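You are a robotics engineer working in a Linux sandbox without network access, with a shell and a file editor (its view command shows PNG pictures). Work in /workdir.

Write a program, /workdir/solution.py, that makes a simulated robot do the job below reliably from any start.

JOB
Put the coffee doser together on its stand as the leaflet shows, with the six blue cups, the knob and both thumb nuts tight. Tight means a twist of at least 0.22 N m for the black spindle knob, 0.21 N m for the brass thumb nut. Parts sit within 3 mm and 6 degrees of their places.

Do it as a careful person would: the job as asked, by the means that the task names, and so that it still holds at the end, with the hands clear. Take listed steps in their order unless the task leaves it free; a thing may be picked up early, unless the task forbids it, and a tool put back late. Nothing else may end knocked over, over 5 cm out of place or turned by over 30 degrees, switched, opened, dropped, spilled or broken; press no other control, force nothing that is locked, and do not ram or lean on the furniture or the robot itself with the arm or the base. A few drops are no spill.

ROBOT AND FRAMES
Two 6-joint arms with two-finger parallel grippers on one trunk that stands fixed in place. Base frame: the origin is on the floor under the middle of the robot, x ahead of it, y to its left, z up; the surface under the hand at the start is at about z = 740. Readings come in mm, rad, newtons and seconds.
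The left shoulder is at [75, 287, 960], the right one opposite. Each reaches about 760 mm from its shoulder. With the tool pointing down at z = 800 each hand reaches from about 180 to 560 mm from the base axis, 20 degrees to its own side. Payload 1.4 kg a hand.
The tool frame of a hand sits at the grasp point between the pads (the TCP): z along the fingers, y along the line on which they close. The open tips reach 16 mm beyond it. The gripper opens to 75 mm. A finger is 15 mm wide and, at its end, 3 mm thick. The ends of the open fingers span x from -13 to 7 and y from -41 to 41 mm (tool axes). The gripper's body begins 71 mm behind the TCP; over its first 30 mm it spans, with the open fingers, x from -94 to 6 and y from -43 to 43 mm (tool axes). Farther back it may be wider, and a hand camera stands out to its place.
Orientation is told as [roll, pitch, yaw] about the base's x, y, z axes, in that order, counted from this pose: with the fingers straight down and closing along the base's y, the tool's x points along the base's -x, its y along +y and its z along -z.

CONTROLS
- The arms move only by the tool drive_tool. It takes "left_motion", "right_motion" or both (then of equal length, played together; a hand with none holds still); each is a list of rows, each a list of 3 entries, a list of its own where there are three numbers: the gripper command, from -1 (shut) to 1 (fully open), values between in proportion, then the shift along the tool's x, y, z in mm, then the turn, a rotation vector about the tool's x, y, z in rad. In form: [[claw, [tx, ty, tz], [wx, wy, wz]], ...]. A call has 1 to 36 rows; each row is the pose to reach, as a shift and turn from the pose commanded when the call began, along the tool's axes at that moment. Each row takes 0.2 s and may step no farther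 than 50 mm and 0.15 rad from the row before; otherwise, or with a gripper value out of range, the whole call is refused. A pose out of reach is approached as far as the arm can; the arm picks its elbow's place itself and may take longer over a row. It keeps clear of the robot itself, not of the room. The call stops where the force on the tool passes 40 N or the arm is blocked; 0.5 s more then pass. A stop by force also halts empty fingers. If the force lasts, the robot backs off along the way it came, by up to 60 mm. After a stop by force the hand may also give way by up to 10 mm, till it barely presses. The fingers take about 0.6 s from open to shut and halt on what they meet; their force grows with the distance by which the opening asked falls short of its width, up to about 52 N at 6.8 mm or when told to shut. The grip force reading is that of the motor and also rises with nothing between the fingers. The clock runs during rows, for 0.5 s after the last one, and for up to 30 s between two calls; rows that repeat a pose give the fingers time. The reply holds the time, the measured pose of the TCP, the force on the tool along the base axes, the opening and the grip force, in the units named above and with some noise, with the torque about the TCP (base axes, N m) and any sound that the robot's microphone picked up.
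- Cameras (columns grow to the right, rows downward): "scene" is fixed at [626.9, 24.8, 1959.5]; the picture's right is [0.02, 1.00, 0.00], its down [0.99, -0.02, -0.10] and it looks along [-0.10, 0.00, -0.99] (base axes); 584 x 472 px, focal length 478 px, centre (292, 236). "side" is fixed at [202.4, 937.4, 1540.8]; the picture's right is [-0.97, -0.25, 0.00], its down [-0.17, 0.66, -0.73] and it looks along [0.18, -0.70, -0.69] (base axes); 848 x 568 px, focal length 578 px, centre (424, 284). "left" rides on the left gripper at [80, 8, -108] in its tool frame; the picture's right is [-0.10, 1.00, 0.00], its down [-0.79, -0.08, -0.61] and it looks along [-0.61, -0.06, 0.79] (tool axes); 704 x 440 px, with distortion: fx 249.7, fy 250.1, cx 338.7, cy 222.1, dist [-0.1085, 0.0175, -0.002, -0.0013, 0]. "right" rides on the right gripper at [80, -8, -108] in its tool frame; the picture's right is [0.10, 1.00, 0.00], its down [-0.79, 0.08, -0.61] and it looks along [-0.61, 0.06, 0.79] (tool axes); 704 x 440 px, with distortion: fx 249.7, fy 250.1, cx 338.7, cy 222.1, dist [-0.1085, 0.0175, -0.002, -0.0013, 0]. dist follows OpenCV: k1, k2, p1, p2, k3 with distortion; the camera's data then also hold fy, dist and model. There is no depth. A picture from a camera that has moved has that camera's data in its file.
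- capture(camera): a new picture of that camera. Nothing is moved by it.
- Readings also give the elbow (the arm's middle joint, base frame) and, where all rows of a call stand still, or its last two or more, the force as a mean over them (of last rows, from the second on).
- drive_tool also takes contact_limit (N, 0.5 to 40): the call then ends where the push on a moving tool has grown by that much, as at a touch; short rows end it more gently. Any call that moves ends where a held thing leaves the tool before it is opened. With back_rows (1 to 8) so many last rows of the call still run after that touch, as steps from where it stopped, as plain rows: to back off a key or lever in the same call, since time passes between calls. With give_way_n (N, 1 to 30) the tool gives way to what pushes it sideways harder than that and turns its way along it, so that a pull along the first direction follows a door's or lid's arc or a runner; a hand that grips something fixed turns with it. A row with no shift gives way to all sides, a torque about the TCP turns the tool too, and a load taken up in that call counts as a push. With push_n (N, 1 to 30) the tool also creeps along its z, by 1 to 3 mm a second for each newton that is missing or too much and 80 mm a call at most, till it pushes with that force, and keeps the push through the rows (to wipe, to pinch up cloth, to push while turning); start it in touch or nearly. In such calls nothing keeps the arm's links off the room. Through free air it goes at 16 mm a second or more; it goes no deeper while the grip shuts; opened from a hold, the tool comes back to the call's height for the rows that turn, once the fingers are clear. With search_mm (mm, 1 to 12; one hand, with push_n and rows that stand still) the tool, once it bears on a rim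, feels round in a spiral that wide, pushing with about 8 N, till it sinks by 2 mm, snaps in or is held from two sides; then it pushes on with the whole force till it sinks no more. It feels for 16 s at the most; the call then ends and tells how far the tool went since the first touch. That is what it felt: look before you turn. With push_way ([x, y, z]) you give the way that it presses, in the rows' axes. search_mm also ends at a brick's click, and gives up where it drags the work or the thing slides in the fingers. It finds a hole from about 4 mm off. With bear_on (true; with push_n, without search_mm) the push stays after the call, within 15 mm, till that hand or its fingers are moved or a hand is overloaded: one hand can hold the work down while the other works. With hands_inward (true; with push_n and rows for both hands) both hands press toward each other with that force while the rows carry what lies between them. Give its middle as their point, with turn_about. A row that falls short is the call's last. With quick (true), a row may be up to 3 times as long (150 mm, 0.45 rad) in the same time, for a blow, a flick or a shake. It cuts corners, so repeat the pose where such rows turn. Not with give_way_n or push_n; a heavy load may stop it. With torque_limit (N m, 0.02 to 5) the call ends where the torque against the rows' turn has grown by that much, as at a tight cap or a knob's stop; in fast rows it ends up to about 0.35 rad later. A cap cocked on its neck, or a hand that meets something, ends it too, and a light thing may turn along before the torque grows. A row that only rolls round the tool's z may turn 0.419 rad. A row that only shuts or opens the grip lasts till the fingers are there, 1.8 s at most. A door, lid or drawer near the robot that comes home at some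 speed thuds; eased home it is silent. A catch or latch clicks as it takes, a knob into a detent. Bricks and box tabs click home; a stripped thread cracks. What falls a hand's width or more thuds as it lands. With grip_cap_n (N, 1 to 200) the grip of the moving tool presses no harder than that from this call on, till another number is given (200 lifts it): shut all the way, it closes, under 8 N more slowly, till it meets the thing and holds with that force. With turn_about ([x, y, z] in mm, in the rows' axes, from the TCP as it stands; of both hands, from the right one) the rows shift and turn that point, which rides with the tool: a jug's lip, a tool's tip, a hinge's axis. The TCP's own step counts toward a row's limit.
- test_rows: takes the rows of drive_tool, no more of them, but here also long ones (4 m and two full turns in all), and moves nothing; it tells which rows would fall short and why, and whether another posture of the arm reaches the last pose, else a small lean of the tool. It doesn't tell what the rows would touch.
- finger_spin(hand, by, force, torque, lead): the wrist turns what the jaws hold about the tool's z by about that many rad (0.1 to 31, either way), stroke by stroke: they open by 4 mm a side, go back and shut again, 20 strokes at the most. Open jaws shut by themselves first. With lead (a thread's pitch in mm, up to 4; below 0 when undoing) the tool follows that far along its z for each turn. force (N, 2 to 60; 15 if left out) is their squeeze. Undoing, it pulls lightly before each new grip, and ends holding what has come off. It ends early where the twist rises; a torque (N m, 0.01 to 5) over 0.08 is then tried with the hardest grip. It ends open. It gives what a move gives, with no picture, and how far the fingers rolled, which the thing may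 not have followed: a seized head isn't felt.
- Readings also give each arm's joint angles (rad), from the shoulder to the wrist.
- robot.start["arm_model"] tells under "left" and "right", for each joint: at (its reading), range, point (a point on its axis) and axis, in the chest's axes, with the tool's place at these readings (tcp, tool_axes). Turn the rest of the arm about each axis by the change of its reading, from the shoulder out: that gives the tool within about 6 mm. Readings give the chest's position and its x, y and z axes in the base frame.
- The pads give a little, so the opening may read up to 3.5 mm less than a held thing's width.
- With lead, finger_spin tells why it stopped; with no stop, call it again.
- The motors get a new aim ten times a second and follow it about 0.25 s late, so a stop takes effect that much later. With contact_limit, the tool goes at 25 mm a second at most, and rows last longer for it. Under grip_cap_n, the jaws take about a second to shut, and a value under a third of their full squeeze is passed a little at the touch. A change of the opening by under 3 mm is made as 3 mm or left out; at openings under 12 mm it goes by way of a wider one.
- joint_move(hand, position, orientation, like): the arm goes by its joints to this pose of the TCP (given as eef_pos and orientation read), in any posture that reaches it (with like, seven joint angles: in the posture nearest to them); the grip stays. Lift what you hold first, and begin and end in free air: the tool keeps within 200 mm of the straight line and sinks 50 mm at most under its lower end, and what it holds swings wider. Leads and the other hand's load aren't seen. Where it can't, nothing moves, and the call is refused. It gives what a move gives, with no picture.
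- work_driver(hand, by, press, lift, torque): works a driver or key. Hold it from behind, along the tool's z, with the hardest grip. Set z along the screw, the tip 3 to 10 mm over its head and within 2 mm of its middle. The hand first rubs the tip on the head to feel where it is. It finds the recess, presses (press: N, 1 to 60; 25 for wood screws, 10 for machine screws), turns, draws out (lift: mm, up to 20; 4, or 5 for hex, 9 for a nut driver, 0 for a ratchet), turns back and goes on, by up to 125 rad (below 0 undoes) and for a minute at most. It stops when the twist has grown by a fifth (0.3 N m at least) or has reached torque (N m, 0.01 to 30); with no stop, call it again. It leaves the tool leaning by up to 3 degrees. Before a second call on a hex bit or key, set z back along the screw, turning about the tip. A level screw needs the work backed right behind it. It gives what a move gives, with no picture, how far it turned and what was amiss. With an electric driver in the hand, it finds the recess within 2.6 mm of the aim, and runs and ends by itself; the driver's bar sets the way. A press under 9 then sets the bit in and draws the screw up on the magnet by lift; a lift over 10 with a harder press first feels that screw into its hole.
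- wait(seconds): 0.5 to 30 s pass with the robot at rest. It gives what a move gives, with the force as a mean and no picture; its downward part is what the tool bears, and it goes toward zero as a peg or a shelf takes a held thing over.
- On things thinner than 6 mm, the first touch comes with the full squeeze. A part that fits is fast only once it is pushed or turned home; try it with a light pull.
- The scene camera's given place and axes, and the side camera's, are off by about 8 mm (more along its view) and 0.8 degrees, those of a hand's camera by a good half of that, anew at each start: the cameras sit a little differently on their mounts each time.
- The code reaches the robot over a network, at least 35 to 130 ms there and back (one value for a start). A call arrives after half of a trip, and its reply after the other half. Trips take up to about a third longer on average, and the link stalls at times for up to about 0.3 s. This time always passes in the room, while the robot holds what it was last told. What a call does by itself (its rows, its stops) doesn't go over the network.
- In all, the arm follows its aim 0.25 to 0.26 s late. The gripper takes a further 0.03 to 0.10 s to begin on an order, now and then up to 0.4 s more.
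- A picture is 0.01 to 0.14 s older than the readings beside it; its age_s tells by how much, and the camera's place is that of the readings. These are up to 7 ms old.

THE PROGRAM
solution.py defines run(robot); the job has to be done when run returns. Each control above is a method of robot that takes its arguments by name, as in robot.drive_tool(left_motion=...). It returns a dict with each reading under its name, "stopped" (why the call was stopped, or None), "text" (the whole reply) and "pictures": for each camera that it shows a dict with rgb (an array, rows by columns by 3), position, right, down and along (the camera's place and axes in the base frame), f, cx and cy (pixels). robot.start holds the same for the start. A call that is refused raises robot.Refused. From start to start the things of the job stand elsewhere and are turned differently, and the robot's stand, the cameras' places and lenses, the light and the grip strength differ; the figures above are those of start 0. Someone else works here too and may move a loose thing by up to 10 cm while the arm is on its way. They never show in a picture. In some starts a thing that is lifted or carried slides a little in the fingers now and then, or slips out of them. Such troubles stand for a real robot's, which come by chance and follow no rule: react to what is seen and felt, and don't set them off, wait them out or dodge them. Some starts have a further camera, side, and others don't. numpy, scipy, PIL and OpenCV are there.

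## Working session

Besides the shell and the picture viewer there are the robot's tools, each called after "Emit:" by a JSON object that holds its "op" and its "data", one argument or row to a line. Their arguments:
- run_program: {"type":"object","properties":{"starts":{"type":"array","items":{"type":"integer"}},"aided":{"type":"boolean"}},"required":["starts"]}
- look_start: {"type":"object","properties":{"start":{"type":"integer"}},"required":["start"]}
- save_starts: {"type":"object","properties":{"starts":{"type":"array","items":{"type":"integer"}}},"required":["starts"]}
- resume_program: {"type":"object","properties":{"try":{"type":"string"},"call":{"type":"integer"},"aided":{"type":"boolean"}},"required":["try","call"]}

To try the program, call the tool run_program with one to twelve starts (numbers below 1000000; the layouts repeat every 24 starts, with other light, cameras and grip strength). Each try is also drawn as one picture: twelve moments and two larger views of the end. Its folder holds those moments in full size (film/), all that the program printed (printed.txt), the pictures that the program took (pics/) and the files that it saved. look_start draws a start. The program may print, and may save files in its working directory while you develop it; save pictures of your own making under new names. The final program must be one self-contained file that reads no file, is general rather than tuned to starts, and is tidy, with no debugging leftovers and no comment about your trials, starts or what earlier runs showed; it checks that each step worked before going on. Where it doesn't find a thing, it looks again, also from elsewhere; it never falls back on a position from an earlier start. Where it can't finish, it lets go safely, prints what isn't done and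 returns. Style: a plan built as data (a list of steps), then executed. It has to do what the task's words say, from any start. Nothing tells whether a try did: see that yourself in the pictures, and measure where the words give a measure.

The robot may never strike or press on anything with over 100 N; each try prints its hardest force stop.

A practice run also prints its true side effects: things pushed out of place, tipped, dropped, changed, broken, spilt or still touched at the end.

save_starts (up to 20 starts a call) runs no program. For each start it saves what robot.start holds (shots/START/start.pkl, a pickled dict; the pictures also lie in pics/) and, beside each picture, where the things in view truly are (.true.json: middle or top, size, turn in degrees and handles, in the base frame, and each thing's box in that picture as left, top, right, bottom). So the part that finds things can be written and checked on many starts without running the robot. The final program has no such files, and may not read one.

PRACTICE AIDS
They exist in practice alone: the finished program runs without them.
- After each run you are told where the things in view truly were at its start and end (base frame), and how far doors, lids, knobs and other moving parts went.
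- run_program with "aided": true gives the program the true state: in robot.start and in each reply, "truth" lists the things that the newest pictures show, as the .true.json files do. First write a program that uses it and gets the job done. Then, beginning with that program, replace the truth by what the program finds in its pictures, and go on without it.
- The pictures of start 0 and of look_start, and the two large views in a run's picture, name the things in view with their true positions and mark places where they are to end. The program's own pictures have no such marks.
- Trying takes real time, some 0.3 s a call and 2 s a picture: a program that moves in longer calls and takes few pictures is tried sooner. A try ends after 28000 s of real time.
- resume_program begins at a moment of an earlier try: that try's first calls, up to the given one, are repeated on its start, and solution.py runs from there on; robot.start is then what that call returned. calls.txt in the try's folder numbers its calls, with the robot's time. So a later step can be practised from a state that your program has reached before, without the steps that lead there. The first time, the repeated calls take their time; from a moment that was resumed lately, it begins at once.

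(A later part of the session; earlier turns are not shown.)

Emit:
{"op": "run_program", "data": {
  "starts": [210,217,223,224,227,229,231,232,233,237,239,204],
  "aided": true
}}

```text
start 210: the program ran to its end; ended at 881 s after 382 calls; force stops 1, the hardest at 40 N; side effects: none; picture: runs/038_start210/film.png
truly, at the start (base frame, mm): white wear plate middle [631.0, 321.0, 751.0], turned -72.0 degrees; cup rotor middle [427.0, 256.0, 758.0], turned -83.0 degrees; blue dosing cup middle [420.0, -406.0, 762.0], turned 170.0 degrees; blue dosing cup middle [487.0, -319.0, 762.0], turned -3.0 degrees; blue dosing cup middle [372.0, -21.0, 762.0], turned -111.0 degrees; blue dosing cup middle [570.0, -407.0, 762.0], turned -73.0 degrees; blue dosing cup middle [349.0, -286.0, 762.0], turned -142.0 degrees; blue dosing cup middle [412.0, -118.0, 762.0], turned 15.0 degrees; gold top disc middle [529.0, 462.0, 752.0], turned -99.0 degrees; black spacer middle [403.0, 128.0, 762.0], turned -152.0 degrees; black spacer middle [441.0, 74.0, 762.0], turned -117.0 degrees; hopper bridge middle [588.0, -125.0, 746.0], turned 1.0 degrees; clear hopper middle [628.0, -235.0, 788.0], turned -90.0 degrees; hopper lid middle [784.0, -313.0, 755.0], turned -62.0 degrees; black spindle knob middle [702.0, 78.0, 751.0], turned 84.0 degrees; brass thumb nut middle [310.0, -21.0, 747.0], turned 166.0 degrees
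truly, at the end (base frame, mm): white wear plate middle [568.0, 55.0, 796.0], turned -90.0 degrees; cup rotor middle [568.0, 55.0, 813.0], turned -90.0 degrees; blue dosing cup middle [542.0, 10.0, 817.0], turned -140.0 degrees; blue dosing cup middle [594.0, 10.0, 817.0], turned 37.0 degrees; blue dosing cup middle [620.0, 55.0, 817.0], turned -80.0 degrees; blue dosing cup middle [541.0, 100.0, 817.0], turned -23.0 degrees; blue dosing cup middle [516.0, 55.0, 817.0], turned -110.0 degrees; blue dosing cup middle [593.0, 100.0, 817.0], turned 36.0 degrees; gold top disc middle [568.0, 55.0, 843.0], turned -150.0 degrees; black spacer middle [620.0, -42.0, 821.0], turned -171.0 degrees; black spacer middle [620.0, 152.0, 821.0], turned -107.0 degrees; hopper bridge middle [588.0, -125.0, 746.0], turned 1.0 degrees; clear hopper middle [628.0, -235.0, 788.0], turned -90.0 degrees; hopper lid middle [784.0, -313.0, 755.0], turned -62.0 degrees; black spindle knob middle [702.0, 78.0, 751.0], turned 84.0 degrees; brass thumb nut middle [310.0, -21.0, 747.0], turned 166.0 degrees
Trouble: the left arm was stopped: stopped in row 19 (left hand): the arm was blocked; the commanded pose is now the measured one
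Trouble: the left arm was stopped: stopped in row 7 (left hand): the force on the tool passed its limit at 40 N (the readings are from after the stop); the commanded pose is now the measured one
Trouble: a move of the left arm was refused: row 1 steps farther than a row can; nothing moved
Trouble: the disc is not where it was
Trouble: no hand can take the knob to its place
Trouble: no hand can take the knob to its place
Trouble: no hand can take the knob to its place
Trouble: no hand can take the knob to its place
Trouble: no hand can take the knob to its place
Trouble: no hand can take the knob to its place
Not done: put on the knob
Not done: screw down the knob
Not done: put on the bridge
Not done: put on the nut
Not done: screw down the nut
Not done: put on

start 217: the program ran to its end; ended at 2093 s after 715 calls; force stops 0; side effects: none; picture: runs/038_start217/film.png
truly, at the start (base frame, mm): white wear plate middle [556.0, 313.0, 751.0], turned 179.0 degrees; cup rotor middle [347.0, 288.0, 758.0], turned -96.0 degrees; blue dosing cup middle [397.0, 2.0, 762.0], turned 63.0 degrees; blue dosing cup middle [324.0, -308.0, 762.0], turned 24.0 degrees; blue dosing cup middle [657.0, -194.0, 762.0], turned 146.0 degrees; blue dosing cup middle [401.0, -387.0, 762.0], turned -119.0 degrees; blue dosing cup middle [681.0, -74.0, 762.0], turned 116.0 degrees; blue dosing cup middle [357.0, -137.0, 762.0], turned 98.0 degrees; gold top disc middle [436.0, 502.0, 752.0], turned -99.0 degrees; black spacer middle [302.0, -106.0, 762.0], turned 38.0 degrees; black spacer middle [297.0, 95.0, 762.0], turned -161.0 degrees; hopper bridge middle [503.0, -78.0, 746.0], turned 0.0 degrees; clear hopper middle [640.0, 24.0, 782.0], turned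 -66.0 degrees; hopper lid middle [498.0, -305.0, 755.0], turned -136.0 degrees; black spindle knob middle [332.0, 44.0, 751.0], turned 2.0 degrees; brass thumb nut middle [313.0, -48.0, 747.0], turned 58.0 degrees
truly, at the end (base frame, mm): white wear plate middle [518.0, 105.0, 796.0], turned -90.0 degrees; cup rotor middle [518.0, 105.0, 813.0], turned -90.0 degrees; blue dosing cup middle [570.0, 105.0, 817.0], turned 95.0 degrees; blue dosing cup middle [492.0, 60.0, 817.0], turned 25.0 degrees; blue dosing cup middle [492.0, 150.0, 817.0], turned 166.0 degrees; blue dosing cup middle [544.0, 60.0, 817.0], turned -69.0 degrees; blue dosing cup middle [466.0, 105.0, 817.0], turned 127.0 degrees; blue dosing cup middle [544.0, 151.0, 817.0], turned 129.0 degrees; gold top disc middle [518.0, 105.0, 843.0], turned -150.0 degrees; black spacer middle [570.0, 202.0, 821.0], turned 79.0 degrees; black spacer middle [570.0, 9.0, 821.0], turned 168.0 degrees; hopper bridge middle [571.0, 105.0, 849.0], turned -90.0 degrees; clear hopper middle [570.0, 105.0, 883.0], turned -82.0 degrees; hopper lid middle [571.0, 105.0, 934.0], turned -95.0 degrees; black spindle knob middle [518.0, 105.0, 866.0], turned -4.0 degrees; brass thumb nut middle [570.0, 202.0, 862.0], turned 66.0 degrees
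Trouble: the hopper is not where it was
Trouble: the hopper is not where it was
Trouble: the disc is not where it was
END t 2092.7 calls 715 cpu 261.604203693

start 223: the program ran to its end; ended at 1878 s after 674 calls; force stops 0; side effects: none; picture: runs/038_start223/film.png
truly, at the start (base frame, mm): white wear plate middle [554.0, 439.0, 751.0], turned -45.0 degrees; cup rotor middle [323.0, 370.0, 758.0], turned -78.0 degrees; blue dosing cup middle [260.0, 142.0, 762.0], turned -33.0 degrees; blue dosing cup middle [347.0, -252.0, 762.0], turned -129.0 degrees; blue dosing cup middle [315.0, -95.0, 762.0], turned -139.0 degrees; blue dosing cup middle [390.0, -190.0, 762.0], turned 84.0 degrees; blue dosing cup middle [230.0, -39.0, 762.0], turned 127.0 degrees; blue dosing cup middle [284.0, -247.0, 762.0], turned -33.0 degrees; gold top disc middle [418.0, 558.0, 752.0], turned -96.0 degrees; black spacer middle [243.0, -96.0, 762.0], turned -172.0 degrees; black spacer middle [387.0, -90.0, 762.0], turned 137.0 degrees; hopper bridge middle [441.0, -29.0, 746.0], turned 0.0 degrees; clear hopper middle [635.0, -226.0, 782.0], turned -17.0 degrees; hopper lid middle [500.0, -296.0, 755.0], turned -94.0 degrees; black spindle knob middle [254.0, 47.0, 751.0], turned 131.0 degrees; brass thumb nut middle [335.0, 122.0, 747.0], turned -112.0 degrees
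truly, at the end (base frame, mm): white wear plate middle [468.0, 155.0, 796.0], turned -90.0 degrees; cup rotor middle [468.0, 155.0, 813.0], turned -150.0 degrees; blue dosing cup middle [494.0, 110.0, 817.0], turned 28.0 degrees; blue dosing cup middle [442.0, 109.0, 817.0], turned -119.0 degrees; blue dosing cup middle [520.0, 155.0, 817.0], turned -87.0 degrees; blue dosing cup middle [494.0, 200.0, 817.0], turned 115.0 degrees; blue dosing cup middle [416.0, 155.0, 817.0], turned -102.0 degrees; blue dosing cup middle [442.0, 200.0, 817.0], turned 19.0 degrees; gold top disc middle [468.0, 155.0, 843.0], turned -150.0 degrees; black spacer middle [520.0, 58.0, 821.0], turned -41.0 degrees; black spacer middle [520.0, 252.0, 821.0], turned 177.0 degrees; hopper bridge middle [520.0, 155.0, 849.0], turned -90.0 degrees; clear hopper middle [520.0, 156.0, 883.0], turned 33.0 degrees; hopper lid middle [519.0, 156.0, 934.0], turned -43.0 degrees; black spindle knob middle [468.0, 155.0, 866.0], turned 180.0 degrees; brass thumb nut middle [520.0, 58.0, 862.0], turned -132.0 degrees
Trouble: the rotor is not where it was
END t 1877.8 calls 674 cpu 179.486681813

start 224: the program ran to its end; ended at 1878 s after 669 calls; force stops 0; side effects: none; picture: runs/038_start224/film.png
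truly, at the start (base frame, mm): white wear plate middle [508.0, 300.0, 751.0], turned -70.0 degrees; cup rotor middle [329.0, 261.0, 758.0], turned -92.0 degrees; blue dosing cup middle [432.0, -265.0, 762.0], turned 103.0 degrees; blue dosing cup middle [673.0, -310.0, 762.0], turned -114.0 degrees; blue dosing cup middle [614.0, -43.0, 762.0], turned 87.0 degrees; blue dosing cup middle [287.0, -53.0, 762.0], turned 16.0 degrees; blue dosing cup middle [487.0, -266.0, 762.0], turned -18.0 degrees; blue dosing cup middle [241.0, -311.0, 762.0], turned -165.0 degrees; gold top disc middle [432.0, 440.0, 752.0], turned -85.0 degrees; black spacer middle [250.0, 31.0, 762.0], turned 141.0 degrees; black spacer middle [389.0, -316.0, 762.0], turned 59.0 degrees; hopper bridge middle [453.0, -128.0, 746.0], turned 0.0 degrees; clear hopper middle [580.0, -226.0, 782.0], turned 153.0 degrees; hopper lid middle [360.0, -456.0, 755.0], turned -55.0 degrees; black spindle knob middle [290.0, -192.0, 751.0], turned 129.0 degrees; brass thumb nut middle [227.0, 104.0, 747.0], turned 151.0 degrees
truly, at the end (base frame, mm): white wear plate middle [468.0, 55.0, 796.0], turned -90.0 degrees; cup rotor middle [468.0, 55.0, 813.0], turned -90.0 degrees; blue dosing cup middle [494.0, 10.0, 817.0], turned 134.0 degrees; blue dosing cup middle [442.0, 10.0, 817.0], turned -83.0 degrees; blue dosing cup middle [416.0, 55.0, 817.0], turned 68.0 degrees; blue dosing cup middle [520.0, 55.0, 817.0], turned 66.0 degrees; blue dosing cup middle [442.0, 100.0, 817.0], turned 2.0 degrees; blue dosing cup middle [494.0, 101.0, 817.0], turned -115.0 degrees; gold top disc middle [468.0, 55.0, 843.0], turned -150.0 degrees; black spacer middle [520.0, 152.0, 821.0], turned -169.0 degrees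; black spacer middle [520.0, -42.0, 821.0], turned 89.0 degrees; hopper bridge middle [520.0, 55.0, 849.0], turned -90.0 degrees; clear hopper middle [520.0, 55.0, 883.0], turned -165.0 degrees; hopper lid middle [520.0, 56.0, 934.0], turned 16.0 degrees; black spindle knob middle [468.0, 55.0, 866.0], turned 136.0 degrees; brass thumb nut middle [520.0, -42.0, 862.0], turned 60.0 degrees
Trouble: the rotor is not where it was
END t 1878.4 calls 669 cpu 163.026339452

start 227: the program ran to its end; ended at 2012 s after 689 calls; force stops 0; side effects: none; picture: runs/038_start227/film.png
truly, at the start (base frame, mm): white wear plate middle [508.0, 300.0, 751.0], turned -70.0 degrees; cup rotor middle [325.0, 259.0, 758.0], turned -81.0 degrees; blue dosing cup middle [411.0, -275.0, 762.0], turned 36.0 degrees; blue dosing cup middle [349.0, -344.0, 762.0], turned -67.0 degrees; blue dosing cup middle [479.0, -323.0, 762.0], turned 39.0 degrees; blue dosing cup middle [373.0, -426.0, 762.0], turned -41.0 degrees; blue dosing cup middle [288.0, -308.0, 762.0], turned 90.0 degrees; blue dosing cup middle [264.0, -83.0, 762.0], turned 47.0 degrees; gold top disc middle [435.0, 443.0, 752.0], turned -89.0 degrees; black spacer middle [348.0, -3.0, 762.0], turned -128.0 degrees; black spacer middle [327.0, -106.0, 762.0], turned 10.0 degrees; hopper bridge middle [519.0, -130.0, 746.0], turned 5.0 degrees; clear hopper middle [580.0, -244.0, 782.0], turned -179.0 degrees; hopper lid middle [633.0, -411.0, 755.0], turned 75.0 degrees; black spindle knob middle [322.0, -194.0, 751.0], turned 176.0 degrees; brass thumb nut middle [305.0, 117.0, 747.0], turned -140.0 degrees
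truly, at the end (base frame, mm): white wear plate middle [468.0, 55.0, 796.0], turned -90.0 degrees; cup rotor middle [468.0, 55.0, 813.0], turned -90.0 degrees; blue dosing cup middle [442.0, 100.0, 817.0], turned 66.0 degrees; blue dosing cup middle [442.0, 10.0, 817.0], turned -17.0 degrees; blue dosing cup middle [494.0, 100.0, 817.0], turned 89.0 degrees; blue dosing cup middle [494.0, 10.0, 817.0], turned 19.0 degrees; blue dosing cup middle [416.0, 55.0, 817.0], turned 60.0 degrees; blue dosing cup middle [520.0, 55.0, 817.0], turned 106.0 degrees; gold top disc middle [468.0, 55.0, 843.0], turned -150.0 degrees; black spacer middle [520.0, -42.0, 821.0], turned -137.0 degrees; black spacer middle [520.0, 152.0, 821.0], turned 51.0 degrees; hopper bridge middle [520.0, 55.0, 849.0], turned 90.0 degrees; clear hopper middle [520.0, 55.0, 883.0], turned -150.0 degrees; hopper lid middle [520.0, 56.0, 934.0], turned 125.0 degrees; black spindle knob middle [468.0, 55.0, 866.0], turned -178.0 degrees; brass thumb nut middle [520.0, 152.0, 862.0], turned -139.0 degrees
END t 2012.4 calls 689 cpu 217.814525791

start 229: the program ran to its end; ended at 2251 s after 794 calls; force stops 0; side effects: none; picture: runs/038_start229/film.png
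truly, at the start (base frame, mm): white wear plate middle [669.0, 275.0, 751.0], turned -86.0 degrees; cup rotor middle [399.0, 181.0, 758.0], turned 180.0 degrees; blue dosing cup middle [398.0, -244.0, 762.0], turned 123.0 degrees; blue dosing cup middle [477.0, -350.0, 762.0], turned 141.0 degrees; blue dosing cup middle [611.0, -463.0, 762.0], turned -18.0 degrees; blue dosing cup middle [447.0, -30.0, 762.0], turned 87.0 degrees; blue dosing cup middle [465.0, -286.0, 762.0], turned 123.0 degrees; blue dosing cup middle [362.0, -384.0, 762.0], turned -59.0 degrees; gold top disc middle [423.0, 388.0, 752.0], turned -105.0 degrees; black spacer middle [420.0, 74.0, 762.0], turned -73.0 degrees; black spacer middle [370.0, -23.0, 762.0], turned 13.0 degrees; hopper bridge middle [537.0, -172.0, 746.0], turned -3.0 degrees; clear hopper middle [628.0, -285.0, 788.0], turned -90.0 degrees; hopper lid middle [745.0, -430.0, 755.0], turned 32.0 degrees; black spindle knob middle [393.0, -102.0, 751.0], turned -180.0 degrees; brass thumb nut middle [363.0, 24.0, 747.0], turned 80.0 degrees
truly, at the end (base frame, mm): white wear plate middle [568.0, 5.0, 796.0], turned -90.0 degrees; cup rotor middle [568.0, 5.0, 813.0], turned 150.0 degrees; blue dosing cup middle [594.0, 50.0, 817.0], turned 142.0 degrees; blue dosing cup middle [542.0, 50.0, 817.0], turned -180.0 degrees; blue dosing cup middle [516.0, 5.0, 817.0], turned 32.0 degrees; blue dosing cup middle [620.0, 5.0, 817.0], turned 117.0 degrees; blue dosing cup middle [594.0, -40.0, 817.0], turned 153.0 degrees; blue dosing cup middle [542.0, -40.0, 817.0], turned -10.0 degrees; gold top disc middle [568.0, 5.0, 843.0], turned -151.0 degrees; black spacer middle [620.0, 102.0, 821.0], turned -65.0 degrees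; black spacer middle [620.0, -92.0, 821.0], turned 3.0 degrees; hopper bridge middle [621.0, 5.0, 849.0], turned 90.0 degrees; clear hopper middle [620.0, 5.0, 883.0], turned -51.0 degrees; hopper lid middle [620.0, 6.0, 934.0], turned 72.0 degrees; black spindle knob middle [568.0, 5.0, 866.0], turned 167.0 degrees; brass thumb nut middle [620.0, 102.0, 862.0], turned 62.0 degrees
END t 2250.9 calls 794 cpu 169.52253084400002

start 231: the program ran to its end; ended at 1953 s after 664 calls; force stops 0; side effects: none; picture: runs/038_start231/film.png
truly, at the start (base frame, mm): white wear plate middle [521.0, 285.0, 751.0], turned -54.0 degrees; cup rotor middle [317.0, 213.0, 758.0], turned -80.0 degrees; blue dosing cup middle [433.0, -374.0, 762.0], turned -175.0 degrees; blue dosing cup middle [314.0, -358.0, 762.0], turned -1.0 degrees; blue dosing cup middle [346.0, 44.0, 762.0], turned -110.0 degrees; blue dosing cup middle [463.0, -504.0, 762.0], turned 81.0 degrees; blue dosing cup middle [395.0, -303.0, 762.0], turned 117.0 degrees; blue dosing cup middle [272.0, -467.0, 762.0], turned 99.0 degrees; gold top disc middle [401.0, 401.0, 752.0], turned -93.0 degrees; black spacer middle [272.0, -411.0, 762.0], turned 17.0 degrees; black spacer middle [259.0, -155.0, 762.0], turned -13.0 degrees; hopper bridge middle [459.0, -185.0, 746.0], turned 0.0 degrees; clear hopper middle [583.0, -282.0, 782.0], turned -144.0 degrees; hopper lid middle [606.0, -417.0, 755.0], turned -4.0 degrees; black spindle knob middle [621.0, 51.0, 751.0], turned 134.0 degrees; brass thumb nut middle [258.0, -68.0, 747.0], turned -67.0 degrees
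truly, at the end (base frame, mm): white wear plate middle [468.0, 5.0, 796.0], turned -89.0 degrees; cup rotor middle [468.0, 5.0, 813.0], turned -90.0 degrees; blue dosing cup middle [494.0, -40.0, 817.0], turned -125.0 degrees; blue dosing cup middle [416.0, 5.0, 817.0], turned 80.0 degrees; blue dosing cup middle [520.0, 5.0, 817.0], turned -90.0 degrees; blue dosing cup middle [494.0, 50.0, 817.0], turned 150.0 degrees; blue dosing cup middle [441.0, 50.0, 817.0], turned 147.0 degrees; blue dosing cup middle [442.0, -41.0, 817.0], turned -160.0 degrees; gold top disc middle [468.0, 5.0, 843.0], turned -150.0 degrees; black spacer middle [520.0, -92.0, 821.0], turned 117.0 degrees; black spacer middle [520.0, 102.0, 821.0], turned 27.0 degrees; hopper bridge middle [520.0, 5.0, 849.0], turned 90.0 degrees; clear hopper middle [521.0, 5.0, 883.0], turned -124.0 degrees; hopper lid middle [521.0, 5.0, 934.0], turned 36.0 degrees; black spindle knob middle [468.0, 5.0, 866.0], turned 110.0 degrees; brass thumb nut middle [520.0, -92.0, 862.0], turned -149.0 degrees
Trouble: the rotor is not where it was
END t 1952.9 calls 664 cpu 165.458914276

start 232: the program ran to its end; ended at 1901 s after 684 calls; force stops 0; side effects: none; picture: runs/038_start232/film.png
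truly, at the start (base frame, mm): white wear plate middle [508.0, 250.0, 751.0], turned -70.0 degrees; cup rotor middle [312.0, 224.0, 758.0], turned -83.0 degrees; blue dosing cup middle [314.0, 61.0, 762.0], turned 78.0 degrees; blue dosing cup middle [292.0, -372.0, 762.0], turned -173.0 degrees; blue dosing cup middle [683.0, -265.0, 762.0], turned 29.0 degrees; blue dosing cup middle [382.0, -474.0, 762.0], turned 72.0 degrees; blue dosing cup middle [488.0, -526.0, 762.0], turned -165.0 degrees; blue dosing cup middle [219.0, -431.0, 762.0], turned 86.0 degrees; gold top disc middle [415.0, 411.0, 752.0], turned -93.0 degrees; black spacer middle [259.0, -285.0, 762.0], turned 70.0 degrees; black spacer middle [390.0, -309.0, 762.0], turned 161.0 degrees; hopper bridge middle [409.0, -185.0, 746.0], turned -1.0 degrees; clear hopper middle [466.0, -372.0, 782.0], turned -7.0 degrees; hopper lid middle [621.0, -437.0, 755.0], turned 137.0 degrees; black spindle knob middle [230.0, -55.0, 751.0], turned -101.0 degrees; brass thumb nut middle [250.0, 88.0, 747.0], turned -53.0 degrees
truly, at the end (base frame, mm): white wear plate middle [468.0, 5.0, 796.0], turned -90.0 degrees; cup rotor middle [468.0, 5.0, 813.0], turned -90.0 degrees; blue dosing cup middle [519.0, 5.0, 817.0], turned 109.0 degrees; blue dosing cup middle [442.0, 50.0, 817.0], turned -93.0 degrees; blue dosing cup middle [443.0, -40.0, 817.0], turned 50.0 degrees; blue dosing cup middle [494.0, -40.0, 817.0], turned 133.0 degrees; blue dosing cup middle [494.0, 50.0, 817.0], turned -94.0 degrees; blue dosing cup middle [416.0, 5.0, 817.0], turned -154.0 degrees; gold top disc middle [468.0, 5.0, 843.0], turned -150.0 degrees; black spacer middle [520.0, 102.0, 821.0], turned 110.0 degrees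; black spacer middle [520.0, -92.0, 821.0], turned -168.0 degrees; hopper bridge middle [520.0, 5.0, 849.0], turned 90.0 degrees; clear hopper middle [521.0, 6.0, 883.0], turned 45.0 degrees; hopper lid middle [521.0, 6.0, 934.0], turned 178.0 degrees; black spindle knob middle [468.0, 5.0, 866.0], turned -78.0 degrees; brass thumb nut middle [520.0, 102.0, 862.0], turned -34.0 degrees
END t 1901.2 calls 684 cpu 147.973503247

start 233: the program ran to its end; ended at 1985 s after 697 calls; force stops 0; side effects: none; picture: runs/038_start233/film.png
truly, at the start (base frame, mm): white wear plate middle [508.0, 300.0, 751.0], turned -70.0 degrees; cup rotor middle [301.0, 238.0, 758.0], turned -167.0 degrees; blue dosing cup middle [279.0, 33.0, 762.0], turned -32.0 degrees; blue dosing cup middle [426.0, -360.0, 762.0], turned 133.0 degrees; blue dosing cup middle [645.0, -127.0, 762.0], turned 16.0 degrees; blue dosing cup middle [385.0, -279.0, 762.0], turned -50.0 degrees; blue dosing cup middle [318.0, -421.0, 762.0], turned 176.0 degrees; blue dosing cup middle [579.0, -431.0, 762.0], turned -50.0 degrees; gold top disc middle [404.0, 463.0, 752.0], turned -92.0 degrees; black spacer middle [354.0, -212.0, 762.0], turned 150.0 degrees; black spacer middle [306.0, -110.0, 762.0], turned 9.0 degrees; hopper bridge middle [453.0, -128.0, 746.0], turned 0.0 degrees; clear hopper middle [630.0, -327.0, 782.0], turned -66.0 degrees; hopper lid middle [427.0, -449.0, 755.0], turned -93.0 degrees; black spindle knob middle [297.0, -41.0, 751.0], turned 169.0 degrees; brass thumb nut middle [243.0, 111.0, 747.0], turned -33.0 degrees
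truly, at the end (base frame, mm): white wear plate middle [468.0, 55.0, 796.0], turned -91.0 degrees; cup rotor middle [468.0, 55.0, 813.0], turned -150.0 degrees; blue dosing cup middle [520.0, 55.0, 817.0], turned 17.0 degrees; blue dosing cup middle [494.0, 10.0, 817.0], turned -178.0 degrees; blue dosing cup middle [416.0, 55.0, 817.0], turned 25.0 degrees; blue dosing cup middle [442.0, 100.0, 817.0], turned -21.0 degrees; blue dosing cup middle [442.0, 10.0, 817.0], turned -104.0 degrees; blue dosing cup middle [494.0, 100.0, 817.0], turned 19.0 degrees; gold top disc middle [468.0, 55.0, 843.0], turned -150.0 degrees; black spacer middle [520.0, -42.0, 821.0], turned 169.0 degrees; black spacer middle [520.0, 152.0, 821.0], turned 49.0 degrees; hopper bridge middle [520.0, 55.0, 849.0], turned 90.0 degrees; clear hopper middle [521.0, 55.0, 883.0], turned -27.0 degrees; hopper lid middle [520.0, 55.0, 934.0], turned -33.0 degrees; black spindle knob middle [468.0, 55.0, 866.0], turned 163.0 degrees; brass thumb nut middle [520.0, 152.0, 862.0], turned -6.0 degrees
Trouble: the plate is not where it was
Trouble: the left arm was stopped: stopped in row 6 (left hand): the held thing left the tool; the commanded pose is now the measured one
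END t 1984.9 calls 697 cpu 179.918443128

start 237: the program ran to its end; ended at 1930 s after 650 calls; force stops 0; side effects: none; picture: runs/038_start237/film.png
truly, at the start (base frame, mm): white wear plate middle [508.0, 400.0, 751.0], turned -70.0 degrees; cup rotor middle [299.0, 416.0, 758.0], turned -85.0 degrees; blue dosing cup middle [529.0, -352.0, 762.0], turned 77.0 degrees; blue dosing cup middle [373.0, -352.0, 762.0], turned -31.0 degrees; blue dosing cup middle [320.0, -244.0, 762.0], turned -22.0 degrees; blue dosing cup middle [243.0, -81.0, 762.0], turned 65.0 degrees; blue dosing cup middle [252.0, -311.0, 762.0], turned -118.0 degrees; blue dosing cup middle [243.0, -223.0, 762.0], turned 11.0 degrees; gold top disc middle [405.0, 592.0, 752.0], turned 88.0 degrees; black spacer middle [243.0, -26.0, 762.0], turned -13.0 degrees; black spacer middle [340.0, 142.0, 762.0], turned -2.0 degrees; hopper bridge middle [443.0, -33.0, 746.0], turned -2.0 degrees; clear hopper middle [620.0, -209.0, 782.0], turned -74.0 degrees; hopper lid middle [412.0, -204.0, 755.0], turned -79.0 degrees; black spindle knob middle [289.0, 91.0, 751.0], turned -80.0 degrees; brass thumb nut middle [323.0, 230.0, 747.0], turned -135.0 degrees
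truly, at the end (base frame, mm): white wear plate middle [468.0, 155.0, 796.0], turned -89.0 degrees; cup rotor middle [468.0, 155.0, 813.0], turned -149.0 degrees; blue dosing cup middle [494.0, 110.0, 817.0], turned 128.0 degrees; blue dosing cup middle [442.0, 110.0, 817.0], turned 19.0 degrees; blue dosing cup middle [441.0, 200.0, 817.0], turned 18.0 degrees; blue dosing cup middle [519.0, 155.0, 817.0], turned 145.0 degrees; blue dosing cup middle [416.0, 155.0, 817.0], turned -58.0 degrees; blue dosing cup middle [494.0, 200.0, 817.0], turned 72.0 degrees; gold top disc middle [468.0, 155.0, 843.0], turned 30.0 degrees; black spacer middle [520.0, 58.0, 821.0], turned 35.0 degrees; black spacer middle [520.0, 252.0, 821.0], turned 19.0 degrees; hopper bridge middle [520.0, 155.0, 849.0], turned -90.0 degrees; clear hopper middle [521.0, 155.0, 883.0], turned -44.0 degrees; hopper lid middle [521.0, 155.0, 934.0], turned -49.0 degrees; black spindle knob middle [468.0, 155.0, 866.0], turned -75.0 degrees; brass thumb nut middle [520.0, 252.0, 862.0], turned -147.0 degrees
Trouble: the plate is not where it was
END t 1930.4 calls 650 cpu 151.578354489

start 239: the program ran to its end; ended at 1876 s after 668 calls; force stops 0; side effects: none; picture: runs/038_start239/film.png
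truly, at the start (base frame, mm): white wear plate middle [558.0, 350.0, 751.0], turned -70.0 degrees; cup rotor middle [346.0, 298.0, 758.0], turned -153.0 degrees; blue dosing cup middle [386.0, 7.0, 762.0], turned 91.0 degrees; blue dosing cup middle [294.0, -309.0, 762.0], turned 91.0 degrees; blue dosing cup middle [537.0, -147.0, 762.0], turned 100.0 degrees; blue dosing cup middle [552.0, -271.0, 762.0], turned -142.0 degrees; blue dosing cup middle [318.0, 1.0, 762.0], turned -15.0 degrees; blue dosing cup middle [473.0, -218.0, 762.0], turned 50.0 degrees; gold top disc middle [527.0, 508.0, 752.0], turned -94.0 degrees; black spacer middle [303.0, -169.0, 762.0], turned -66.0 degrees; black spacer middle [388.0, -257.0, 762.0], turned 69.0 degrees; hopper bridge middle [480.0, -73.0, 746.0], turned -2.0 degrees; clear hopper middle [673.0, -32.0, 782.0], turned 1.0 degrees; hopper lid middle [695.0, -219.0, 755.0], turned 137.0 degrees; black spindle knob middle [318.0, 113.0, 751.0], turned 21.0 degrees; brass thumb nut middle [292.0, 493.0, 747.0], turned 70.0 degrees
truly, at the end (base frame, mm): white wear plate middle [518.0, 105.0, 796.0], turned -89.0 degrees; cup rotor middle [518.0, 105.0, 813.0], turned -150.0 degrees; blue dosing cup middle [544.0, 150.0, 817.0], turned 101.0 degrees; blue dosing cup middle [466.0, 105.0, 817.0], turned 102.0 degrees; blue dosing cup middle [492.0, 60.0, 817.0], turned 150.0 degrees; blue dosing cup middle [544.0, 60.0, 817.0], turned -111.0 degrees; blue dosing cup middle [570.0, 106.0, 817.0], turned 25.0 degrees; blue dosing cup middle [491.0, 149.0, 817.0], turned 71.0 degrees; gold top disc middle [518.0, 105.0, 843.0], turned -150.0 degrees; black spacer middle [570.0, 202.0, 821.0], turned -27.0 degrees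; black spacer middle [570.0, 9.0, 821.0], turned 90.0 degrees; hopper bridge middle [571.0, 105.0, 849.0], turned -90.0 degrees; clear hopper middle [571.0, 105.0, 883.0], turned 27.0 degrees; hopper lid middle [571.0, 105.0, 934.0], turned 168.0 degrees; black spindle knob middle [518.0, 105.0, 866.0], turned 41.0 degrees; brass thumb nut middle [570.0, 202.0, 862.0], turned -30.0 degrees
Trouble: the cup is not where it was
END t 1876.0 calls 668 cpu 162.102297883

start 204: the program ran to its end; ended at 1596 s after 632 calls; force stops 0; side effects: none; picture: runs/038_start204/film.png
truly, at the start (base frame, mm): white wear plate middle [608.0, 250.0, 751.0], turned -70.0 degrees; cup rotor middle [396.0, 248.0, 758.0], turned -96.0 degrees; blue dosing cup middle [342.0, -43.0, 762.0], turned -15.0 degrees; blue dosing cup middle [353.0, -281.0, 762.0], turned -28.0 degrees; blue dosing cup middle [442.0, -410.0, 762.0], turned 9.0 degrees; blue dosing cup middle [520.0, -458.0, 762.0], turned -6.0 degrees; blue dosing cup middle [491.0, -329.0, 762.0], turned 13.0 degrees; blue dosing cup middle [705.0, -189.0, 762.0], turned -64.0 degrees; gold top disc middle [473.0, 447.0, 752.0], turned 86.0 degrees; black spacer middle [338.0, 133.0, 762.0], turned 66.0 degrees; black spacer middle [339.0, 32.0, 762.0], turned -147.0 degrees; hopper bridge middle [543.0, -167.0, 746.0], turned -2.0 degrees; clear hopper middle [628.0, -285.0, 788.0], turned -90.0 degrees; hopper lid middle [678.0, -437.0, 755.0], turned 135.0 degrees; black spindle knob middle [418.0, -77.0, 751.0], turned 59.0 degrees; brass thumb nut middle [419.0, 0.0, 747.0], turned -115.0 degrees
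truly, at the end (base frame, mm): white wear plate middle [568.0, 5.0, 796.0], turned -91.0 degrees; cup rotor middle [568.0, 5.0, 813.0], turned -90.0 degrees; blue dosing cup middle [620.0, 5.0, 817.0], turned 24.0 degrees; blue dosing cup middle [594.0, 50.0, 817.0], turned 1.0 degrees; blue dosing cup middle [542.0, 50.0, 817.0], turned 57.0 degrees; blue dosing cup middle [594.0, -40.0, 817.0], turned 43.0 degrees; blue dosing cup middle [542.0, -40.0, 817.0], turned 51.0 degrees; blue dosing cup middle [516.0, 5.0, 817.0], turned -25.0 degrees; gold top disc middle [568.0, 5.0, 843.0], turned 29.0 degrees; black spacer middle [620.0, -92.0, 821.0], turned 37.0 degrees; black spacer middle [620.0, 103.0, 821.0], turned -131.0 degrees; hopper bridge middle [478.0, -488.0, 746.0], turned -30.0 degrees; clear hopper middle [628.0, -285.0, 788.0], turned -90.0 degrees; hopper lid middle [678.0, -437.0, 755.0], turned 135.0 degrees; black spindle knob middle [568.0, 5.0, 866.0], turned 42.0 degrees; brass thumb nut middle [419.0, 0.0, 747.0], turned -115.0 degrees
Trouble: the bridge does not go in
Trouble: the fingers have missed the bridge
Trouble: the fingers have missed the bridge
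Trouble: the fingers have missed the bridge
Trouble: the fingers have missed the bridge
Trouble: the fingers have missed the bridge
Not done: put on the bridge
Not done: put on the nut
Not done: screw down the nut
Not done: put on the nut
Not done: screw down the nut
Not done: put on the hopper
Not done: put on the lid
END t 1595.8 calls 632 cpu 316.882359124
```

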